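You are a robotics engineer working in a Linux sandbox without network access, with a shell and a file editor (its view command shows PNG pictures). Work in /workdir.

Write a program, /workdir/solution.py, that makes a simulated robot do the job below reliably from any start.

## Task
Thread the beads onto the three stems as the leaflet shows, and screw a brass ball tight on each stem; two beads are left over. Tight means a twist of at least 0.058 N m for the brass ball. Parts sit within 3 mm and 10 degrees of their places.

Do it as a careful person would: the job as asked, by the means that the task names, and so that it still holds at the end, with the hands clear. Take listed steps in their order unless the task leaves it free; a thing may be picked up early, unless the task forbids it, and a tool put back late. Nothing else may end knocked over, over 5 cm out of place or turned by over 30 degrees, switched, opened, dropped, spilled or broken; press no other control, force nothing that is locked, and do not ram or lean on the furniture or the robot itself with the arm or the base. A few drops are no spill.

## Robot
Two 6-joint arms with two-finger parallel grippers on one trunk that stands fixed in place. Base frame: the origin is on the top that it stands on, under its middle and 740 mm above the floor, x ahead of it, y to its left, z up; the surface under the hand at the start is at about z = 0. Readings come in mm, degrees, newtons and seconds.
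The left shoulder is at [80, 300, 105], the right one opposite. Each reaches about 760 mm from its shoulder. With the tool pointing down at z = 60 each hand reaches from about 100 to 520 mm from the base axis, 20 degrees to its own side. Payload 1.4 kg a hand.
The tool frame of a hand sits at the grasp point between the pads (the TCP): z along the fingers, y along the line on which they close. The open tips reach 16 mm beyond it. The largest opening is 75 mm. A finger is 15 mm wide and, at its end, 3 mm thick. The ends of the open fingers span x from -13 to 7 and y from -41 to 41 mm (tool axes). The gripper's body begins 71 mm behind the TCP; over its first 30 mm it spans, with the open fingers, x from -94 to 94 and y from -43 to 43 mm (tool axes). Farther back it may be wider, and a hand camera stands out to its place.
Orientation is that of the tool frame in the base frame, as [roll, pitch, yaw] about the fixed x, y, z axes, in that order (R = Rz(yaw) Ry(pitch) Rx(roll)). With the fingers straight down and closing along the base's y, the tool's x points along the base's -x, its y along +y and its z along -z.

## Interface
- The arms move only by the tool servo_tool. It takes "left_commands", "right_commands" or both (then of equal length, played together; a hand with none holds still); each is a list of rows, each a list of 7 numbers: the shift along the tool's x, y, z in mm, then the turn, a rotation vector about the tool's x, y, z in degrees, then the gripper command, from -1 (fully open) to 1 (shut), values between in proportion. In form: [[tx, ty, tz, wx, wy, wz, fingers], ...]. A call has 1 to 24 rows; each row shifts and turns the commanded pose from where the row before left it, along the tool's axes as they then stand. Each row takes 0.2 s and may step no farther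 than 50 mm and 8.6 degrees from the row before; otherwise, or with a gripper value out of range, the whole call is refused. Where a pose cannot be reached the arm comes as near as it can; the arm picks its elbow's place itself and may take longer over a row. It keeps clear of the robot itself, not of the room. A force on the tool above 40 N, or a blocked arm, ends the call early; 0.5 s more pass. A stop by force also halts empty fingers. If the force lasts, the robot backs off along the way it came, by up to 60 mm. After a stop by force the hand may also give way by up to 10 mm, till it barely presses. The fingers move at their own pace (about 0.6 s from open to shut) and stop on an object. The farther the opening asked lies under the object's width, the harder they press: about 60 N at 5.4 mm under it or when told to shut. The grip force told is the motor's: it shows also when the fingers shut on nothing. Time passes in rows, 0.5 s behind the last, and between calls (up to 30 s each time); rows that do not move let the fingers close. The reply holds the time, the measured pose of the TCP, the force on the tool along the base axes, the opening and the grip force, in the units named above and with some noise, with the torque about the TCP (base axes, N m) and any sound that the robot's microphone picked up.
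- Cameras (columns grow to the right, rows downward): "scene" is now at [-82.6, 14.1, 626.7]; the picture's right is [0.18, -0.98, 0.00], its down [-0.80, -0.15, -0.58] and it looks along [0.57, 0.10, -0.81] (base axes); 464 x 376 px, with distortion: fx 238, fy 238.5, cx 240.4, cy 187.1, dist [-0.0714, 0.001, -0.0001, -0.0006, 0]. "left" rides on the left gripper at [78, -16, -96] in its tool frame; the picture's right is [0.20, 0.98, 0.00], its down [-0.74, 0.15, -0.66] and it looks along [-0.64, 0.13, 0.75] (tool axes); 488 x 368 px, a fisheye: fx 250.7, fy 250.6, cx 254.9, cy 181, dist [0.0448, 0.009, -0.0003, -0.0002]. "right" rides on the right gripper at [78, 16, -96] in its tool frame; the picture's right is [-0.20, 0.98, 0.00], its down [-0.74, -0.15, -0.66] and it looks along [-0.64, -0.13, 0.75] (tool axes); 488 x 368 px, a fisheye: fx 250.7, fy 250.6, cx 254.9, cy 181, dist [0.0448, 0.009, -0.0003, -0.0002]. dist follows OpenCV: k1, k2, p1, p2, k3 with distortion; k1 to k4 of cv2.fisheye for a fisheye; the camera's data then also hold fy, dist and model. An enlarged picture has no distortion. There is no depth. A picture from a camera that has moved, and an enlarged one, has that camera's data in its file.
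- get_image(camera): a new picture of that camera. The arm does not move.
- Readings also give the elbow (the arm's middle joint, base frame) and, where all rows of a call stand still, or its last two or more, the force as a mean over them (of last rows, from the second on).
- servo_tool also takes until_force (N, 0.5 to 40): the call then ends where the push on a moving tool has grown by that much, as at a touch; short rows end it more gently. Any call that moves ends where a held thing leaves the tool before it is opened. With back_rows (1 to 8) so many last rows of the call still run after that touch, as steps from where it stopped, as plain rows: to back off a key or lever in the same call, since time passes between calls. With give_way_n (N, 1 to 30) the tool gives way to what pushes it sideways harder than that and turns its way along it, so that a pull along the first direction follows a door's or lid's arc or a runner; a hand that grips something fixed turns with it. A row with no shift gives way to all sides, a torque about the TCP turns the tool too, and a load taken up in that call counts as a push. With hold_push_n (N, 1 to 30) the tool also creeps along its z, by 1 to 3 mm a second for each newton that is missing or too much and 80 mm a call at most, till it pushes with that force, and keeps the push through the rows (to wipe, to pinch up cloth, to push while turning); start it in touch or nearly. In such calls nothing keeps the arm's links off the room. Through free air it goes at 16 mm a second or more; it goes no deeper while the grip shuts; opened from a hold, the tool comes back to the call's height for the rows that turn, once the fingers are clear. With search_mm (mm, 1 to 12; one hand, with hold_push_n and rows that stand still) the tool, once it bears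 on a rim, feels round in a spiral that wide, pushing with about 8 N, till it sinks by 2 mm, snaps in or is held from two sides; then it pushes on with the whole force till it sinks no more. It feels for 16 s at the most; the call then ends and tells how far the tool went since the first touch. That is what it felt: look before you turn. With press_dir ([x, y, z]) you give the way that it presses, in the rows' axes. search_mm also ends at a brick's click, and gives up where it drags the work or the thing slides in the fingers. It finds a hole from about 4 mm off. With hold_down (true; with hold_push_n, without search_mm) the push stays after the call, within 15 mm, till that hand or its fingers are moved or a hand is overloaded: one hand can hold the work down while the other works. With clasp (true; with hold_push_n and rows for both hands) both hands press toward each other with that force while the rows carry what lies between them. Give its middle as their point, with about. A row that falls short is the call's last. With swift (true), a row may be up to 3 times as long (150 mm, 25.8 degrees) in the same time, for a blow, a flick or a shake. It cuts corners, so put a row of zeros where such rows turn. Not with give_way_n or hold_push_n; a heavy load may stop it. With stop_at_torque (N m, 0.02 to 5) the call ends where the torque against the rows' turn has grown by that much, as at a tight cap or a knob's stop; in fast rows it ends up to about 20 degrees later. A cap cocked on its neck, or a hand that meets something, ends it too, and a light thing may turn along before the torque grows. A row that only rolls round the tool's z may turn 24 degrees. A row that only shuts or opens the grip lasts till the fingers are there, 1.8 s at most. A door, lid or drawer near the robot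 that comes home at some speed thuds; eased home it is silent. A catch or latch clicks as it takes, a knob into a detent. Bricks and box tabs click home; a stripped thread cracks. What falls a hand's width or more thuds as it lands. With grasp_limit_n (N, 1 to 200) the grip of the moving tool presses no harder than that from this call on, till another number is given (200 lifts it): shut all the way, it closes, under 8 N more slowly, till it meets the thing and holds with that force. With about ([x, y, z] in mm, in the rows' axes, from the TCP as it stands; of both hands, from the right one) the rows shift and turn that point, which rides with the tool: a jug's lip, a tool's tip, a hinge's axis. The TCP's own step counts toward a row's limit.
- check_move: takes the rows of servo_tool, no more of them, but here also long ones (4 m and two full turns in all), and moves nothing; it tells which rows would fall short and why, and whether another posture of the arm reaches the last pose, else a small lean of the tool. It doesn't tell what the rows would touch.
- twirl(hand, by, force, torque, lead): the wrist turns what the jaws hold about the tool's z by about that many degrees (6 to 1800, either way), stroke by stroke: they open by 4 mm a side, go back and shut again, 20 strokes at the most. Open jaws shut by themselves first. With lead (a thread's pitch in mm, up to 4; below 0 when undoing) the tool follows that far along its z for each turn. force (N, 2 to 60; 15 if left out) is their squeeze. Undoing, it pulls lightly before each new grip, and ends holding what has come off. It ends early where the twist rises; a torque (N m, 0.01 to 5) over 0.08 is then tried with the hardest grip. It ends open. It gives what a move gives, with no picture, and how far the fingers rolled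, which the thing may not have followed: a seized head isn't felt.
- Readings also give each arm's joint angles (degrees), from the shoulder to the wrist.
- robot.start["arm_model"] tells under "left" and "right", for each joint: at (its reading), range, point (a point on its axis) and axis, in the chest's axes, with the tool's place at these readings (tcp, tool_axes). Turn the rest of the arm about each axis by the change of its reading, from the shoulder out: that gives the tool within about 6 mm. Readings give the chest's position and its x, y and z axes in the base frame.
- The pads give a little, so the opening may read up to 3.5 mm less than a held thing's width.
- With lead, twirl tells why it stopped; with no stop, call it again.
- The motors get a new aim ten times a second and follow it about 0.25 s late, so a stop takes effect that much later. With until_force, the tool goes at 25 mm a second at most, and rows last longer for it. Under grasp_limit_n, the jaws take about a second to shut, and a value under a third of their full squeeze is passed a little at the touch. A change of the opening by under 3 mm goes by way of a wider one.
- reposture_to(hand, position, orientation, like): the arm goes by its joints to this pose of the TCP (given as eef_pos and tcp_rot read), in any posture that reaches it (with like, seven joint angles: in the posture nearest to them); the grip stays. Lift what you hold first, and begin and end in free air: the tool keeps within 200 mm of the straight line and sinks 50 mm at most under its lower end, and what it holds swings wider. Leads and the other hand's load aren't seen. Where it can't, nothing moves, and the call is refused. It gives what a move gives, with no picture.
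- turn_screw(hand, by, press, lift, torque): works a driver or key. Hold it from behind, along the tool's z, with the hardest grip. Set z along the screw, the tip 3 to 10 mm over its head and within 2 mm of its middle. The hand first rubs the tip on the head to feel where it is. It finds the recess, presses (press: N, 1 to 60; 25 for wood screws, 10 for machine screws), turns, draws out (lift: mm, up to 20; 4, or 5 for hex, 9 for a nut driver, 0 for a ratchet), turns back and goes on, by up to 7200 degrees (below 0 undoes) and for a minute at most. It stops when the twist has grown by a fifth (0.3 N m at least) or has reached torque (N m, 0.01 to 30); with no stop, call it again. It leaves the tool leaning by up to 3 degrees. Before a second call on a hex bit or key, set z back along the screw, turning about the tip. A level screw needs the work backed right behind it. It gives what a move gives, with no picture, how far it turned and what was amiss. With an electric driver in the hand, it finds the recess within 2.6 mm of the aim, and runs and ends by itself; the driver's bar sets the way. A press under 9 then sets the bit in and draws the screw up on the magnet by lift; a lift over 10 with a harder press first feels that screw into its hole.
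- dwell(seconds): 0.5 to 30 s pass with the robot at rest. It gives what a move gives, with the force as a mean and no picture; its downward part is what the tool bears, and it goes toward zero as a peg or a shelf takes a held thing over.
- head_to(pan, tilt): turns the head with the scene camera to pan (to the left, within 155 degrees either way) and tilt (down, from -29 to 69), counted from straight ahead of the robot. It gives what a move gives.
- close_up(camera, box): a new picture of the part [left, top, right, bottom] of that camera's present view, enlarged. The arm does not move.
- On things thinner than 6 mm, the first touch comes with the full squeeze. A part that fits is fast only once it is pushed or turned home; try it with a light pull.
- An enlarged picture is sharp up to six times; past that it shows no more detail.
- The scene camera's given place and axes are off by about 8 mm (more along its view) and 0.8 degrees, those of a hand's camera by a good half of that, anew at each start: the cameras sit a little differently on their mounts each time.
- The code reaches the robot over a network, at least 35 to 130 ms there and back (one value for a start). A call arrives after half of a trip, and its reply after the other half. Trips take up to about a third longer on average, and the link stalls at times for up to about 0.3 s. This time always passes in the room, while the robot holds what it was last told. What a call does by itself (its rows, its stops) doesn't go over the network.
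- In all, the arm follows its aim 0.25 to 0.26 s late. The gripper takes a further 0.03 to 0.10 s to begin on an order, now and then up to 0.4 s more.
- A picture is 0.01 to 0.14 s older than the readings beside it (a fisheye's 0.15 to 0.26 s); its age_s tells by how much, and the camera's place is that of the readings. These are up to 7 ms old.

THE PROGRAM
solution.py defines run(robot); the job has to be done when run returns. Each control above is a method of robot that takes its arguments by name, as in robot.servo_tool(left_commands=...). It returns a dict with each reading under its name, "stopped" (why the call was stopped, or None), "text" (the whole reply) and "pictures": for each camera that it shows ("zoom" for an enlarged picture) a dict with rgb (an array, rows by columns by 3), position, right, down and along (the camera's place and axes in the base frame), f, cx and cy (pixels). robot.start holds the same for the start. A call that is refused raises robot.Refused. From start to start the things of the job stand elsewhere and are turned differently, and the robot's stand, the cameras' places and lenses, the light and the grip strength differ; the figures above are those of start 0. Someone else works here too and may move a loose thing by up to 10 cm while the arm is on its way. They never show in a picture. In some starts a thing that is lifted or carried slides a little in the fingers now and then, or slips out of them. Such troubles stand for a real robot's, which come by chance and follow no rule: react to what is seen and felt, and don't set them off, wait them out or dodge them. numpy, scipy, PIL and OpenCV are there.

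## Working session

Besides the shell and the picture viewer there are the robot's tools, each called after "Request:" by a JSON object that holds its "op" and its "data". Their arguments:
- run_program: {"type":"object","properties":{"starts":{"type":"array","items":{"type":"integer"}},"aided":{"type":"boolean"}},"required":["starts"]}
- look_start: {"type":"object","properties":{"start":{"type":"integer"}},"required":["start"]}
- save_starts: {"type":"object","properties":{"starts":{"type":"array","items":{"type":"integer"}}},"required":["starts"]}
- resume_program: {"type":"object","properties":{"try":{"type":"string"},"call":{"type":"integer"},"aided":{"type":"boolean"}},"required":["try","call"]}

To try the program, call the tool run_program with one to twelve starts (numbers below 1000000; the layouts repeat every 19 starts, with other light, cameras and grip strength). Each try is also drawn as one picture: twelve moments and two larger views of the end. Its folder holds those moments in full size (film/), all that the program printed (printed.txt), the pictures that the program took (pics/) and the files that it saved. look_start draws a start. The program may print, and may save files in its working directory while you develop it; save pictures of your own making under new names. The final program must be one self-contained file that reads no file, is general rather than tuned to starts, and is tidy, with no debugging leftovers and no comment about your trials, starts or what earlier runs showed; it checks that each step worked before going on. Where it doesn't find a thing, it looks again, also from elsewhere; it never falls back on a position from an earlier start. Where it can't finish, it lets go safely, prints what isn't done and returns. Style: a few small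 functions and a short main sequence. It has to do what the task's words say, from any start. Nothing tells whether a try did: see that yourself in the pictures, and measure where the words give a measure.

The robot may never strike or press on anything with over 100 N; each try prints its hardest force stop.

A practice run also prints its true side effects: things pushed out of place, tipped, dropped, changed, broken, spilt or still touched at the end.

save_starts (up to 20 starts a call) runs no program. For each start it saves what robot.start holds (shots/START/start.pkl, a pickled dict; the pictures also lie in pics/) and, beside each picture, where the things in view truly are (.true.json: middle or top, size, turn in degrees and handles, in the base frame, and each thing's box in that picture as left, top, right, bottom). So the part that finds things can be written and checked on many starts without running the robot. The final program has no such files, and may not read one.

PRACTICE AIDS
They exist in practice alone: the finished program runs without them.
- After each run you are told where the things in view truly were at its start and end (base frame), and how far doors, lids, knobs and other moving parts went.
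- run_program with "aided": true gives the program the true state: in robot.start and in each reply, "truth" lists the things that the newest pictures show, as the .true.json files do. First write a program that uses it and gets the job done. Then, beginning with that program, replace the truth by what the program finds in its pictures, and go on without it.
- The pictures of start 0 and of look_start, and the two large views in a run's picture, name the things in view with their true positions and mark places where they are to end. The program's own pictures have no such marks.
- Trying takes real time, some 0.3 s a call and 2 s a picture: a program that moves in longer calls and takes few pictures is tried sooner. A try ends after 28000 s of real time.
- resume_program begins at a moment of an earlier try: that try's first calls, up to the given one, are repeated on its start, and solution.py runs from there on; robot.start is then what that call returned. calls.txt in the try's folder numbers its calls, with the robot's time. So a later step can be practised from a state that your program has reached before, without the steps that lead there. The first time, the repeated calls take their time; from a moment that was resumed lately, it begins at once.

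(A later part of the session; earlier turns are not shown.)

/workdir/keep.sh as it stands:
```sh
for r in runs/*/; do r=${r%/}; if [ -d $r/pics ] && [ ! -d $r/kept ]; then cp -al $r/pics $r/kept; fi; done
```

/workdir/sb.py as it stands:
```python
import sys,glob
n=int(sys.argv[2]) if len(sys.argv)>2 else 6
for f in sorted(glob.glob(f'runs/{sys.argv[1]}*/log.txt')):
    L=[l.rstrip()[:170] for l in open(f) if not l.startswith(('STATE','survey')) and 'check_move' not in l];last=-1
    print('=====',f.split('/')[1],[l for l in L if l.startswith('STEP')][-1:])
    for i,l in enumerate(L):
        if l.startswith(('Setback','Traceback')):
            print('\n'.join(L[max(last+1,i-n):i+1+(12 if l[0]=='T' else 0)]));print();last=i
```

Request:
{"op": "run_program", "data": {"starts": [328,333,334,336,337,338,339,340,341,326,331,335], "aided": true}}

```text
start 328: the program ran to its end; ended at 459 s after 325 calls; force stops 0; side effects: none; picture: runs/039_start328/film.png
truly, at the start (base frame, mm): orange disc bead middle [180.0, 201.0, 18.0], turned 87.0 degrees; teal round bead middle [183.0, -147.0, 21.0], turned -6.0 degrees; yellow barrel bead middle [329.0, -287.0, 25.0], turned 38.0 degrees; white round bead middle [311.0, -235.0, 21.0], turned -90.0 degrees; red double-cone bead middle [235.0, 134.0, 22.0], turned 92.0 degrees; blue barrel bead middle [258.0, -180.0, 25.0], turned -90.0 degrees; white cube bead middle [236.0, 266.0, 8.0], turned 153.0 degrees; red round bead middle [119.0, 230.0, 9.0], turned 118.0 degrees; teal barrel bead middle [111.0, -234.0, 13.0], turned -61.0 degrees; yellow double-cone bead middle [313.0, 224.0, 22.0], turned 118.0 degrees; teal disc bead middle [261.0, -308.0, 18.0], turned -78.0 degrees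; blue cube bead middle [266.0, 173.0, 20.0], turned 27.0 degrees; yellow round bead middle [271.0, -216.0, 21.0], turned 92.0 degrees; white disc bead middle [311.0, -180.0, 18.0], turned -90.0 degrees; orange round bead middle [293.0, 296.0, 9.0], turned 162.0 degrees; brass ball middle [418.0, 6.0, 25.0], turned 18.0 degrees
truly, at the end (base frame, mm): orange disc bead middle [180.0, 201.0, 18.0], turned 87.0 degrees; teal round bead middle [183.0, -147.0, 21.0], turned -6.0 degrees; yellow barrel bead middle [329.0, -287.0, 25.0], turned 38.0 degrees; white round bead middle [311.0, -235.0, 21.0], turned -90.0 degrees; red double-cone bead middle [235.0, 134.0, 22.0], turned 92.0 degrees; blue barrel bead middle [258.0, -180.0, 25.0], turned -90.0 degrees; white cube bead middle [236.0, 266.0, 8.0], turned 153.0 degrees; red round bead middle [265.0, -45.0, 45.0], turned 142.0 degrees; teal barrel bead middle [265.0, -45.0, 66.0], turned -103.0 degrees; yellow double-cone bead middle [313.0, 224.0, 22.0], turned 118.0 degrees; teal disc bead middle [261.0, -308.0, 18.0], turned -78.0 degrees; blue cube bead middle [295.0, 104.0, 20.0], turned 35.0 degrees; yellow round bead middle [271.0, -216.0, 21.0], turned 92.0 degrees; white disc bead middle [311.0, -180.0, 18.0], turned -90.0 degrees; orange round bead middle [293.0, 296.0, 9.0], turned 162.0 degrees; brass ball middle [418.0, 6.0, 25.0], turned 18.0 degrees
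hard [('red', 'round'), ('teal', 'barrel')] 3 3
1 the arm fell short of its aim
real s 772 04:43:26

start 333: the program ran to its end; ended at 209 s after 181 calls; force stops 0; side effects: none; picture: runs/039_start333/film.png
truly, at the start (base frame, mm): orange disc bead middle [179.0, 188.0, 18.0], turned -143.0 degrees; teal round bead middle [123.0, -130.0, 9.0], turned -179.0 degrees; yellow barrel bead middle [359.0, -258.0, 25.0], turned -58.0 degrees; white round bead middle [311.0, -235.0, 21.0], turned -90.0 degrees; red double-cone bead middle [258.0, 90.0, 22.0], turned -90.0 degrees; blue barrel bead middle [268.0, -201.0, 25.0], turned 174.0 degrees; white cube bead middle [241.0, 230.0, 20.0], turned 160.0 degrees; red round bead middle [140.0, 234.0, 9.0], turned -58.0 degrees; teal barrel bead middle [205.0, -235.0, 25.0], turned -90.0 degrees; yellow double-cone bead middle [364.0, 177.0, 22.0], turned -95.0 degrees; teal disc bead middle [258.0, -308.0, 18.0], turned -21.0 degrees; blue cube bead middle [258.0, 145.0, 20.0], turned -90.0 degrees; yellow round bead middle [258.0, -235.0, 21.0], turned -90.0 degrees; white disc bead middle [311.0, -180.0, 18.0], turned -90.0 degrees; orange round bead middle [318.0, 298.0, 9.0], turned 25.0 degrees; brass ball middle [384.0, 264.0, 13.0], turned 131.0 degrees
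truly, at the end (base frame, mm): orange disc bead middle [179.0, 188.0, 18.0], turned -143.0 degrees; teal round bead middle [123.0, -130.0, 9.0], turned -179.0 degrees; yellow barrel bead middle [359.0, -258.0, 25.0], turned -58.0 degrees; white round bead middle [311.0, -235.0, 21.0], turned -90.0 degrees; red double-cone bead middle [258.0, 90.0, 22.0], turned -90.0 degrees; blue barrel bead middle [268.0, -201.0, 25.0], turned 174.0 degrees; white cube bead middle [241.0, 230.0, 20.0], turned 160.0 degrees; red round bead middle [265.0, -45.0, 45.0], turned -51.0 degrees; teal barrel bead middle [205.0, -235.0, 25.0], turned -90.0 degrees; yellow double-cone bead middle [364.0, 177.0, 22.0], turned -95.0 degrees; teal disc bead middle [258.0, -308.0, 18.0], turned -21.0 degrees; blue cube bead middle [258.0, 145.0, 20.0], turned -90.0 degrees; yellow round bead middle [258.0, -235.0, 21.0], turned -90.0 degrees; white disc bead middle [311.0, -180.0, 18.0], turned -90.0 degrees; orange round bead middle [318.0, 298.0, 9.0], turned 25.0 degrees; brass ball middle [384.0, 264.0, 13.0], turned 131.0 degrees
hard [('red', 'round')] 3 3
real s 337 04:35:01

start 334: the program ran to its end; ended at 417 s after 319 calls; force stops 0; side effects: none; picture: runs/039_start334/film.png
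truly, at the start (base frame, mm): orange disc bead middle [212.0, 96.0, 11.0], turned -68.0 degrees; teal round bead middle [230.0, -221.0, 21.0], turned -180.0 degrees; yellow barrel bead middle [405.0, -400.0, 8.0], turned -176.0 degrees; white round bead middle [439.0, -316.0, 21.0], turned -38.0 degrees; red double-cone bead middle [308.0, 40.0, 22.0], turned -90.0 degrees; blue barrel bead middle [308.0, -230.0, 25.0], turned -90.0 degrees; white cube bead middle [308.0, 150.0, 20.0], turned -90.0 degrees; red round bead middle [275.0, 192.0, 21.0], turned -49.0 degrees; teal barrel bead middle [255.0, -285.0, 25.0], turned -90.0 degrees; yellow double-cone bead middle [432.0, 87.0, 22.0], turned -92.0 degrees; teal disc bead middle [282.0, -398.0, 6.0], turned -75.0 degrees; blue cube bead middle [334.0, 103.0, 20.0], turned -94.0 degrees; yellow round bead middle [340.0, -291.0, 21.0], turned 156.0 degrees; white disc bead middle [420.0, -257.0, 18.0], turned 2.0 degrees; orange round bead middle [404.0, 141.0, 21.0], turned 60.0 degrees; brass ball middle [208.0, -97.0, 13.0], turned -152.0 degrees
truly, at the end (base frame, mm): orange disc bead middle [212.0, 96.0, 11.0], turned -68.0 degrees; teal round bead middle [230.0, -221.0, 21.0], turned -180.0 degrees; yellow barrel bead middle [315.0, -39.0, 49.0], turned -10.0 degrees; white round bead middle [439.0, -316.0, 21.0], turned -38.0 degrees; red double-cone bead middle [308.0, 40.0, 22.0], turned -90.0 degrees; blue barrel bead middle [308.0, -230.0, 25.0], turned -90.0 degrees; white cube bead middle [308.0, 150.0, 20.0], turned -90.0 degrees; red round bead middle [275.0, 192.0, 21.0], turned -49.0 degrees; teal barrel bead middle [255.0, -285.0, 25.0], turned -90.0 degrees; yellow double-cone bead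 middle [432.0, 87.0, 22.0], turned -92.0 degrees; teal disc bead middle [282.0, -398.0, 6.0], turned -75.0 degrees; blue cube bead middle [334.0, 103.0, 20.0], turned -94.0 degrees; yellow round bead middle [340.0, -291.0, 21.0], turned 156.0 degrees; white disc bead middle [420.0, -257.0, 18.0], turned 2.0 degrees; orange round bead middle [404.0, 141.0, 21.0], turned 60.0 degrees; brass ball middle [208.0, -97.0, 13.0], turned -152.0 degrees
hard [('yellow', 'barrel')] 3 2
real s 714 04:41:18

start 336: the program ran to its end; ended at 211 s after 179 calls; force stops 0; side effects: none; picture: runs/039_start336/film.png
truly, at the start (base frame, mm): orange disc bead middle [200.0, 213.0, 6.0], turned 22.0 degrees; teal round bead middle [255.0, -80.0, 21.0], turned -90.0 degrees; yellow barrel bead middle [428.0, -261.0, 13.0], turned -18.0 degrees; white round bead middle [449.0, -162.0, 21.0], turned 50.0 degrees; red double-cone bead middle [308.0, 190.0, 22.0], turned -90.0 degrees; blue barrel bead middle [308.0, -80.0, 25.0], turned -90.0 degrees; white cube bead middle [308.0, 300.0, 20.0], turned -90.0 degrees; red round bead middle [158.0, 267.0, 9.0], turned 168.0 degrees; teal barrel bead middle [225.0, -149.0, 25.0], turned 159.0 degrees; yellow double-cone bead middle [361.0, 245.0, 22.0], turned -90.0 degrees; teal disc bead middle [384.0, -318.0, 6.0], turned -20.0 degrees; blue cube bead middle [308.0, 245.0, 20.0], turned -90.0 degrees; yellow round bead middle [308.0, -135.0, 21.0], turned -90.0 degrees; white disc bead middle [376.0, -71.0, 18.0], turned -62.0 degrees; orange round bead middle [361.0, 300.0, 21.0], turned -90.0 degrees; brass ball middle [257.0, 356.0, 13.0], turned -33.0 degrees
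truly, at the end (base frame, mm): orange disc bead middle [200.0, 213.0, 6.0], turned 22.0 degrees; teal round bead middle [255.0, -80.0, 21.0], turned -90.0 degrees; yellow barrel bead middle [428.0, -261.0, 13.0], turned -18.0 degrees; red double-cone bead middle [308.0, 190.0, 22.0], turned -90.0 degrees; blue barrel bead middle [308.0, -80.0, 25.0], turned -90.0 degrees; white cube bead middle [308.0, 300.0, 20.0], turned -90.0 degrees; red round bead middle [315.0, 55.0, 45.0], turned -173.0 degrees; teal barrel bead middle [225.0, -149.0, 25.0], turned 159.0 degrees; yellow double-cone bead middle [361.0, 245.0, 22.0], turned -90.0 degrees; teal disc bead middle [384.0, -318.0, 6.0], turned -20.0 degrees; blue cube bead middle [308.0, 245.0, 20.0], turned -90.0 degrees; yellow round bead middle [308.0, -135.0, 21.0], turned -90.0 degrees; white disc bead middle [376.0, -71.0, 18.0], turned -62.0 degrees; orange round bead middle [361.0, 300.0, 21.0], turned -90.0 degrees; brass ball middle [257.0, 356.0, 13.0], turned -33.0 degrees; brass ball middle [174.0, 104.0, 13.0], turned -92.0 degrees
hard [('red', 'round')] 3 3
real s 338 04:35:03

start 337: the program ran to its end; ended at 356 s after 206 calls; force stops 0; side effects: none; picture: runs/039_start337/film.png
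truly, at the start (base frame, mm): orange disc bead middle [255.0, 45.0, 18.0], turned -90.0 degrees; teal round bead middle [189.0, -291.0, 10.0], turned 136.0 degrees; yellow barrel bead middle [410.0, -443.0, 13.0], turned -121.0 degrees; white round bead middle [416.0, -344.0, 21.0], turned -3.0 degrees; red double-cone bead middle [308.0, -10.0, 22.0], turned -90.0 degrees; blue barrel bead middle [308.0, -280.0, 25.0], turned -90.0 degrees; white cube bead middle [308.0, 100.0, 20.0], turned -90.0 degrees; red round bead middle [255.0, 100.0, 21.0], turned -90.0 degrees; teal barrel bead middle [194.0, -342.0, 8.0], turned 87.0 degrees; yellow double-cone bead middle [468.0, 48.0, 22.0], turned 130.0 degrees; teal disc bead middle [272.0, -430.0, 18.0], turned -106.0 degrees; blue cube bead middle [308.0, 45.0, 20.0], turned -90.0 degrees; yellow round bead middle [308.0, -335.0, 21.0], turned -90.0 degrees; white disc bead middle [416.0, -256.0, 18.0], turned -166.0 degrees; orange round bead middle [346.0, 218.0, 9.0], turned 25.0 degrees; brass ball middle [393.0, 95.0, 25.0], turned 18.0 degrees
truly, at the end (base frame, mm): orange disc bead middle [255.0, 45.0, 18.0], turned -90.0 degrees; teal round bead middle [315.0, -89.0, 45.0], turned 180.0 degrees; yellow barrel bead middle [410.0, -443.0, 13.0], turned -121.0 degrees; white round bead middle [416.0, -344.0, 21.0], turned -3.0 degrees; red double-cone bead middle [308.0, -10.0, 22.0], turned -90.0 degrees; blue barrel bead middle [308.0, -280.0, 25.0], turned -90.0 degrees; white cube bead middle [308.0, 100.0, 20.0], turned -90.0 degrees; red round bead middle [255.0, 100.0, 21.0], turned -90.0 degrees; teal barrel bead middle [315.0, -145.0, 49.0], turned 170.0 degrees; yellow double-cone bead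 middle [468.0, 48.0, 22.0], turned 130.0 degrees; teal disc bead middle [272.0, -430.0, 18.0], turned -106.0 degrees; blue cube bead middle [308.0, 45.0, 20.0], turned -90.0 degrees; yellow round bead middle [308.0, -335.0, 21.0], turned -90.0 degrees; white disc bead middle [416.0, -256.0, 18.0], turned -166.0 degrees; orange round bead middle [346.0, 218.0, 9.0], turned 25.0 degrees; brass ball middle [393.0, 95.0, 25.0], turned 18.0 degrees
hard [('teal', 'round'), ('teal', 'barrel')] 3 3
real s 596 04:40:24

start 338: the program ran to its end; ended at 323 s after 410 calls; force stops 0; side effects: none; picture: runs/039_start338/film.png
truly, at the start (base frame, mm): orange disc bead middle [133.0, 218.0, 6.0], turned 96.0 degrees; teal round bead middle [175.0, -112.0, 21.0], turned 20.0 degrees; yellow barrel bead middle [368.0, -250.0, 25.0], turned 55.0 degrees; white round bead middle [334.0, -186.0, 21.0], turned 165.0 degrees; red double-cone bead middle [247.0, 149.0, 22.0], turned 138.0 degrees; blue barrel bead middle [301.0, -136.0, 25.0], turned 141.0 degrees; white cube bead middle [277.0, 307.0, 8.0], turned -112.0 degrees; red round bead middle [177.0, 276.0, 21.0], turned -8.0 degrees; teal barrel bead middle [132.0, -167.0, 13.0], turned -20.0 degrees; yellow double-cone bead middle [392.0, 231.0, 22.0], turned -37.0 degrees; teal disc bead middle [258.0, -240.0, 18.0], turned -90.0 degrees; blue cube bead middle [258.0, 195.0, 20.0], turned -90.0 degrees; yellow round bead middle [258.0, -185.0, 21.0], turned -90.0 degrees; white disc bead middle [381.0, -71.0, 18.0], turned 86.0 degrees; orange round bead middle [353.0, 321.0, 9.0], turned 142.0 degrees; brass ball middle [144.0, -38.0, 13.0], turned 77.0 degrees
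truly, at the end (base frame, mm): orange disc bead middle [265.0, 61.0, 42.0], turned 118.0 degrees; teal round bead middle [175.0, -112.0, 21.0], turned 20.0 degrees; yellow barrel bead middle [368.0, -250.0, 25.0], turned 55.0 degrees; white round bead middle [334.0, -186.0, 21.0], turned 165.0 degrees; red double-cone bead middle [247.0, 149.0, 22.0], turned 138.0 degrees; blue barrel bead middle [301.0, -136.0, 25.0], turned 141.0 degrees; white cube bead middle [277.0, 307.0, 8.0], turned -112.0 degrees; red round bead middle [264.0, 5.0, 45.0], turned -67.0 degrees; teal barrel bead middle [132.0, -167.0, 13.0], turned -20.0 degrees; yellow double-cone bead middle [392.0, 231.0, 22.0], turned -37.0 degrees; teal disc bead middle [258.0, -240.0, 18.0], turned -90.0 degrees; blue cube bead middle [258.0, 195.0, 20.0], turned -90.0 degrees; yellow round bead middle [258.0, -185.0, 21.0], turned -90.0 degrees; white disc bead middle [381.0, -71.0, 18.0], turned 86.0 degrees; orange round bead middle [353.0, 321.0, 9.0], turned 142.0 degrees; brass ball middle [144.0, -38.0, 13.0], turned 77.0 degrees
hard [('orange', 'disc'), ('red', 'round')] 3 3
real s 563 04:39:57

start 339: the program ran to its end; ended at 262 s after 257 calls; force stops 0; side effects: none; picture: runs/039_start339/film.png
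truly, at the start (base frame, mm): orange disc bead middle [180.0, 210.0, 18.0], turned -165.0 degrees; teal round bead middle [191.0, -151.0, 21.0], turned -31.0 degrees; yellow barrel bead middle [371.0, -290.0, 25.0], turned 89.0 degrees; white round bead middle [419.0, -226.0, 21.0], turned -149.0 degrees; red double-cone bead middle [248.0, 97.0, 22.0], turned -75.0 degrees; blue barrel bead middle [258.0, -180.0, 25.0], turned -90.0 degrees; white cube bead middle [227.0, 267.0, 8.0], turned 147.0 degrees; red round bead middle [176.0, 266.0, 9.0], turned 147.0 degrees; teal barrel bead middle [205.0, -235.0, 25.0], turned -90.0 degrees; yellow double-cone bead middle [400.0, 194.0, 22.0], turned 41.0 degrees; teal disc bead middle [268.0, -301.0, 18.0], turned -169.0 degrees; blue cube bead middle [258.0, 145.0, 20.0], turned -90.0 degrees; yellow round bead middle [258.0, -235.0, 21.0], turned -90.0 degrees; white disc bead middle [412.0, -160.0, 18.0], turned -81.0 degrees; orange round bead middle [339.0, 268.0, 9.0], turned 50.0 degrees; brass ball middle [354.0, -149.0, 25.0], turned 21.0 degrees
truly, at the end (base frame, mm): orange disc bead middle [180.0, 210.0, 18.0], turned -165.0 degrees; teal round bead middle [191.0, -151.0, 21.0], turned -31.0 degrees; yellow barrel bead middle [371.0, -290.0, 25.0], turned 89.0 degrees; white round bead middle [419.0, -226.0, 21.0], turned -149.0 degrees; red double-cone bead middle [248.0, 97.0, 22.0], turned -75.0 degrees; blue barrel bead middle [258.0, -180.0, 25.0], turned -90.0 degrees; white cube bead middle [227.0, 267.0, 8.0], turned 147.0 degrees; red round bead middle [265.0, -44.0, 45.0], turned 69.0 degrees; teal barrel bead middle [205.0, -235.0, 25.0], turned -90.0 degrees; yellow double-cone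 bead middle [400.0, 194.0, 22.0], turned 41.0 degrees; teal disc bead middle [268.0, -301.0, 18.0], turned -169.0 degrees; blue cube bead middle [258.0, 145.0, 20.0], turned -90.0 degrees; yellow round bead middle [258.0, -235.0, 21.0], turned -90.0 degrees; white disc bead middle [412.0, -160.0, 18.0], turned -81.0 degrees; orange round bead middle [339.0, 268.0, 9.0], turned 50.0 degrees; brass ball middle [354.0, -149.0, 25.0], turned 21.0 degrees
hard [('red', 'round')] 3 2
real s 504 04:38:23

start 340: the program ran to its end; ended at 329 s after 201 calls; force stops 0; side effects: none; picture: runs/039_start340/film.png
truly, at the start (base frame, mm): orange disc bead middle [205.0, 145.0, 18.0], turned -90.0 degrees; teal round bead middle [183.0, -126.0, 21.0], turned -148.0 degrees; yellow barrel bead middle [367.0, -325.0, 25.0], turned 59.0 degrees; white round bead middle [321.0, -255.0, 21.0], turned -72.0 degrees; red double-cone bead middle [265.0, 98.0, 22.0], turned -36.0 degrees; blue barrel bead middle [252.0, -163.0, 25.0], turned 125.0 degrees; white cube bead middle [258.0, 200.0, 20.0], turned -90.0 degrees; red round bead middle [203.0, 274.0, 9.0], turned -138.0 degrees; teal barrel bead middle [185.0, -237.0, 25.0], turned -109.0 degrees; yellow double-cone bead middle [353.0, 181.0, 22.0], turned 60.0 degrees; teal disc bead middle [229.0, -327.0, 18.0], turned -88.0 degrees; blue cube bead middle [258.0, 145.0, 20.0], turned -90.0 degrees; yellow round bead middle [268.0, -217.0, 21.0], turned -47.0 degrees; white disc bead middle [311.0, -180.0, 18.0], turned -90.0 degrees; orange round bead middle [394.0, 231.0, 21.0], turned -45.0 degrees; brass ball middle [417.0, 138.0, 25.0], turned 86.0 degrees
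truly, at the end (base frame, mm): orange disc bead middle [205.0, 145.0, 18.0], turned -90.0 degrees; teal round bead middle [183.0, -126.0, 21.0], turned -148.0 degrees; yellow barrel bead middle [367.0, -325.0, 25.0], turned 60.0 degrees; white round bead middle [321.0, -255.0, 21.0], turned -72.0 degrees; red double-cone bead middle [265.0, 98.0, 22.0], turned -36.0 degrees; blue barrel bead middle [252.0, -163.0, 25.0], turned 125.0 degrees; white cube bead middle [258.0, 200.0, 20.0], turned -90.0 degrees; red round bead middle [264.0, -45.0, 45.0], turned 130.0 degrees; teal barrel bead middle [264.0, -45.0, 66.0], turned -80.0 degrees; yellow double-cone bead middle [353.0, 181.0, 22.0], turned 60.0 degrees; teal disc bead middle [229.0, -327.0, 18.0], turned -88.0 degrees; blue cube bead middle [258.0, 145.0, 20.0], turned -90.0 degrees; yellow round bead middle [268.0, -217.0, 21.0], turned -47.0 degrees; white disc bead middle [311.0, -180.0, 18.0], turned -90.0 degrees; orange round bead middle [394.0, 231.0, 21.0], turned -45.0 degrees; brass ball middle [417.0, 138.0, 25.0], turned 86.0 degrees
hard [('red', 'round'), ('teal', 'barrel')] 3 2
real s 619 04:40:18

start 341: the program ran to its end; ended at 302 s after 224 calls; force stops 0; side effects: none; picture: runs/039_start341/film.png
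truly, at the start (base frame, mm): orange disc bead middle [179.0, 219.0, 18.0], turned -167.0 degrees; teal round bead middle [205.0, -130.0, 21.0], turned -90.0 degrees; yellow barrel bead middle [399.0, -268.0, 25.0], turned -117.0 degrees; white round bead middle [429.0, -199.0, 21.0], turned -111.0 degrees; red double-cone bead middle [258.0, 140.0, 22.0], turned -90.0 degrees; blue barrel bead middle [258.0, -130.0, 25.0], turned -90.0 degrees; white cube bead middle [285.0, 279.0, 20.0], turned 38.0 degrees; red round bead middle [140.0, 276.0, 9.0], turned 125.0 degrees; teal barrel bead middle [205.0, -185.0, 25.0], turned -90.0 degrees; yellow double-cone bead middle [311.0, 195.0, 22.0], turned -90.0 degrees; teal disc bead middle [258.0, -240.0, 18.0], turned -90.0 degrees; blue cube bead middle [234.0, 246.0, 20.0], turned 5.0 degrees; yellow round bead middle [258.0, -185.0, 21.0], turned -90.0 degrees; white disc bead middle [350.0, -109.0, 18.0], turned -93.0 degrees; orange round bead middle [345.0, 262.0, 21.0], turned -90.0 degrees; brass ball middle [422.0, -78.0, 25.0], turned -136.0 degrees
truly, at the end (base frame, mm): orange disc bead middle [265.0, 60.0, 42.0], turned 166.0 degrees; teal round bead middle [205.0, -130.0, 21.0], turned -90.0 degrees; yellow barrel bead middle [399.0, -268.0, 25.0], turned -117.0 degrees; white round bead middle [429.0, -199.0, 21.0], turned -111.0 degrees; red double-cone bead middle [258.0, 140.0, 22.0], turned -90.0 degrees; blue barrel bead middle [258.0, -130.0, 25.0], turned -90.0 degrees; white cube bead middle [285.0, 279.0, 20.0], turned 38.0 degrees; red round bead middle [265.0, 5.0, 45.0], turned 133.0 degrees; teal barrel bead middle [205.0, -185.0, 25.0], turned -90.0 degrees; yellow double-cone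 bead middle [311.0, 195.0, 22.0], turned -90.0 degrees; teal disc bead middle [258.0, -240.0, 18.0], turned -90.0 degrees; blue cube bead middle [234.0, 246.0, 20.0], turned 5.0 degrees; yellow round bead middle [258.0, -185.0, 21.0], turned -90.0 degrees; white disc bead middle [350.0, -109.0, 18.0], turned -93.0 degrees; orange round bead middle [345.0, 262.0, 21.0], turned -90.0 degrees; brass ball middle [422.0, -78.0, 25.0], turned -136.0 degrees
hard [('orange', 'disc'), ('red', 'round')] 3 3
real s 538 04:38:25

start 326: the program ran to its end; ended at 256 s after 300 calls; force stops 0; side effects: none; picture: runs/039_start326/film.png
truly, at the start (base frame, mm): orange disc bead middle [212.0, 166.0, 11.0], turned 13.0 degrees; teal round bead middle [234.0, 18.0, 21.0], turned -49.0 degrees; yellow barrel bead middle [412.0, -173.0, 25.0], turned 54.0 degrees; white round bead middle [356.0, -119.0, 21.0], turned 6.0 degrees; red double-cone bead middle [315.0, 199.0, 22.0], turned -139.0 degrees; blue barrel bead middle [308.0, -80.0, 25.0], turned -90.0 degrees; white cube bead middle [272.0, 331.0, 20.0], turned 116.0 degrees; red round bead middle [176.0, 309.0, 9.0], turned 123.0 degrees; teal barrel bead middle [209.0, -127.0, 13.0], turned 110.0 degrees; yellow double-cone bead middle [402.0, 278.0, 22.0], turned 0.0 degrees; teal disc bead middle [308.0, -190.0, 18.0], turned -90.0 degrees; blue cube bead middle [308.0, 245.0, 20.0], turned -90.0 degrees; yellow round bead middle [273.0, -119.0, 21.0], turned 115.0 degrees; white disc bead middle [392.0, -14.0, 18.0], turned -41.0 degrees; orange round bead middle [396.0, 357.0, 9.0], turned 53.0 degrees; brass ball middle [446.0, 156.0, 25.0], turned -120.0 degrees
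truly, at the end (base frame, mm): orange disc bead middle [212.0, 166.0, 11.0], turned 13.0 degrees; teal round bead middle [234.0, 18.0, 21.0], turned -49.0 degrees; yellow barrel bead middle [412.0, -173.0, 25.0], turned 54.0 degrees; white round bead middle [356.0, -119.0, 21.0], turned 6.0 degrees; red double-cone bead middle [315.0, 199.0, 22.0], turned -139.0 degrees; blue barrel bead middle [308.0, -80.0, 25.0], turned -90.0 degrees; white cube bead middle [272.0, 331.0, 20.0], turned 116.0 degrees; red round bead middle [315.0, 55.0, 45.0], turned 53.0 degrees; teal barrel bead middle [209.0, -127.0, 13.0], turned 110.0 degrees; yellow double-cone bead middle [402.0, 278.0, 22.0], turned 0.0 degrees; teal disc bead middle [308.0, -190.0, 18.0], turned -90.0 degrees; blue cube bead middle [308.0, 245.0, 20.0], turned -90.0 degrees; yellow round bead middle [273.0, -119.0, 21.0], turned 115.0 degrees; white disc bead middle [315.0, -1.0, 42.0], turned 65.0 degrees; orange round bead middle [396.0, 357.0, 9.0], turned 53.0 degrees; brass ball middle [446.0, 156.0, 25.0], turned -120.0 degrees
hard [('red', 'round'), ('white', 'disc')] 3 3
real s 473 04:37:46

start 331: the program ran to its end; ended at 93 s after 61 calls; force stops 0; side effects: none; picture: runs/039_start331/film.png
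truly, at the start (base frame, mm): orange disc bead middle [121.0, 60.0, 6.0], turned 10.0 degrees; teal round bead middle [288.0, -179.0, 21.0], turned 99.0 degrees; yellow barrel bead middle [427.0, -282.0, 25.0], turned -29.0 degrees; white round bead middle [426.0, -218.0, 21.0], turned -58.0 degrees; red double-cone bead middle [308.0, 90.0, 22.0], turned -90.0 degrees; blue barrel bead middle [333.0, -175.0, 25.0], turned -111.0 degrees; white cube bead middle [308.0, 200.0, 20.0], turned -90.0 degrees; red round bead middle [279.0, 309.0, 9.0], turned 163.0 degrees; teal barrel bead middle [210.0, -250.0, 13.0], turned -123.0 degrees; yellow double-cone bead middle [361.0, 145.0, 22.0], turned -90.0 degrees; teal disc bead middle [338.0, -285.0, 18.0], turned 83.0 degrees; blue cube bead middle [308.0, 145.0, 20.0], turned -90.0 degrees; yellow round bead middle [308.0, -235.0, 21.0], turned -90.0 degrees; white disc bead middle [412.0, -123.0, 18.0], turned -79.0 degrees; orange round bead middle [385.0, 287.0, 9.0], turned 151.0 degrees; brass ball middle [235.0, -22.0, 25.0], turned 4.0 degrees
truly, at the end (base frame, mm): orange disc bead middle [121.0, 60.0, 6.0], turned 10.0 degrees; teal round bead middle [288.0, -179.0, 21.0], turned 99.0 degrees; yellow barrel bead middle [427.0, -282.0, 25.0], turned -29.0 degrees; white round bead middle [426.0, -218.0, 21.0], turned -58.0 degrees; red double-cone bead middle [308.0, 90.0, 22.0], turned -90.0 degrees; blue barrel bead middle [333.0, -175.0, 25.0], turned -111.0 degrees; white cube bead middle [308.0, 200.0, 20.0], turned -90.0 degrees; red round bead middle [279.0, 309.0, 9.0], turned 163.0 degrees; teal barrel bead middle [210.0, -250.0, 13.0], turned -123.0 degrees; yellow double-cone bead middle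 [361.0, 145.0, 22.0], turned -90.0 degrees; teal disc bead middle [338.0, -285.0, 18.0], turned 83.0 degrees; blue cube bead middle [308.0, 145.0, 20.0], turned -90.0 degrees; yellow round bead middle [308.0, -235.0, 21.0], turned -90.0 degrees; white disc bead middle [412.0, -123.0, 18.0], turned -79.0 degrees; orange round bead middle [385.0, 287.0, 9.0], turned 151.0 degrees; brass ball middle [235.0, -22.0, 25.0], turned 4.0 degrees
hard [] 3 3
real s 170 04:32:51

start 335: the program ran to its end; ended at 165 s after 96 calls; force stops 0; side effects: none; picture: runs/039_start335/film.png
truly, at the start (base frame, mm): orange disc bead middle [266.0, 162.0, 18.0], turned -121.0 degrees; teal round bead middle [200.0, -137.0, 10.0], turned 64.0 degrees; yellow barrel bead middle [430.0, -265.0, 25.0], turned -25.0 degrees; white round bead middle [412.0, -231.0, 21.0], turned 177.0 degrees; red double-cone bead middle [291.0, 75.0, 22.0], turned -173.0 degrees; blue barrel bead middle [345.0, -181.0, 25.0], turned 94.0 degrees; white cube bead middle [308.0, 200.0, 20.0], turned -90.0 degrees; red round bead middle [206.0, 233.0, 9.0], turned 48.0 degrees; teal barrel bead middle [255.0, -235.0, 25.0], turned -90.0 degrees; yellow double-cone bead middle [361.0, 145.0, 22.0], turned -90.0 degrees; teal disc bead middle [308.0, -290.0, 18.0], turned -90.0 degrees; blue cube bead middle [308.0, 145.0, 20.0], turned -90.0 degrees; yellow round bead middle [305.0, -218.0, 21.0], turned -91.0 degrees; white disc bead middle [414.0, -108.0, 18.0], turned 175.0 degrees; orange round bead middle [410.0, 287.0, 9.0], turned -34.0 degrees; brass ball middle [390.0, -21.0, 25.0], turned 25.0 degrees
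truly, at the end (base frame, mm): orange disc bead middle [266.0, 162.0, 18.0], turned -121.0 degrees; teal round bead middle [200.0, -137.0, 10.0], turned 64.0 degrees; yellow barrel bead middle [430.0, -265.0, 25.0], turned -25.0 degrees; white round bead middle [412.0, -231.0, 21.0], turned 177.0 degrees; red double-cone bead middle [291.0, 75.0, 22.0], turned -173.0 degrees; blue barrel bead middle [345.0, -181.0, 25.0], turned 94.0 degrees; white cube bead middle [308.0, 200.0, 20.0], turned -90.0 degrees; red round bead middle [206.0, 233.0, 9.0], turned 48.0 degrees; teal barrel bead middle [255.0, -235.0, 25.0], turned -90.0 degrees; yellow double-cone bead middle [361.0, 145.0, 22.0], turned -90.0 degrees; teal disc bead middle [308.0, -290.0, 18.0], turned -90.0 degrees; blue cube bead middle [308.0, 145.0, 20.0], turned -90.0 degrees; yellow round bead middle [305.0, -218.0, 21.0], turned -91.0 degrees; white disc bead middle [414.0, -108.0, 18.0], turned 175.0 degrees; orange round bead middle [410.0, 287.0, 9.0], turned -34.0 degrees; brass ball middle [297.0, -402.0, 13.0], turned -77.0 degrees
hard [] 3 2
real s 315 04:35:45
```

```bash
cd /workdir && export OMP_NUM_THREADS=1 OPENBLAS_NUM_THREADS=1 && sh keep.sh; python3 sb.py 039 8 | cut -c1-220 | head -80
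```

```text
===== 039_start326 ['STEP 2_0 stand_clear () t 247.4 call 296 04:37:39']
===== 039_start328 ['STEP 2_0 stand_clear () t 451.8 call 322 04:43:21']
   SOUND heard: thud
   fit 23 on stem 81 [-1.    0.04 -0.2 ]
STEP 1_0 put_on_stem (('teal', 'barrel'), 1) t 210.7 call 123 04:36:29
  plan [ 105.36 -237.55   12.45] 0 right 34.9 [ 10. -30.] [ 4.5 -0.  12.9] 29.9 [0. 0. 0.] lack 0.8
   fit 24 look 1 [-5.22 -0.83  2.7 ] 1 [('teal barrel', 99), ('teal round', 17), ('teal double-cone', 9), ('teal disc', 3)]
   TRUE look ('teal', 'barrel') depth 2.2 across [4.4  1.31 0.04] tilt 0 1
  plan [ 105.33 -237.51   12.45] 0 right 29.4 [ 13. -30.] [ 4.5  0.  12.9] 29.9 [-5.19 -0.87  2.7 ] lack 0.8
   stopped: ["arm can: row 2 (row 2: the arm would meet the robot's body; short by 7.0 mm and 0.0 degrees)"]
Setback: the arm fell short of its aim

===== 039_start331 ['STEP 0_0 stand_clear () t 92.9 call 61 04:32:51']
===== 039_start333 ['STEP 1_0 stand_clear () t 201.2 call 178 04:34:54']
===== 039_start334 ['STEP 2_0 stand_clear () t 404.2 call 304 04:40:48']
===== 039_start335 ['STEP 1_0 stand_clear () t 154.0 call 82 04:35:07']
===== 039_start336 ['STEP 1_0 stand_clear () t 203.5 call 176 04:34:57']
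===== 039_start337 ['STEP 2_0 stand_clear () t 349.6 call 203 04:40:18']
===== 039_start338 ['STEP 2_0 stand_clear () t 315.2 call 407 04:39:52']
===== 039_start339 ['STEP 2_0 stand_clear () t 252.8 call 243 04:37:38']
===== 039_start340 ['STEP 3_0 stand_clear () t 320.1 call 187 04:39:49']
===== 039_start341 ['STEP 2_0 stand_clear () t 294.1 call 221 04:38:18']
```

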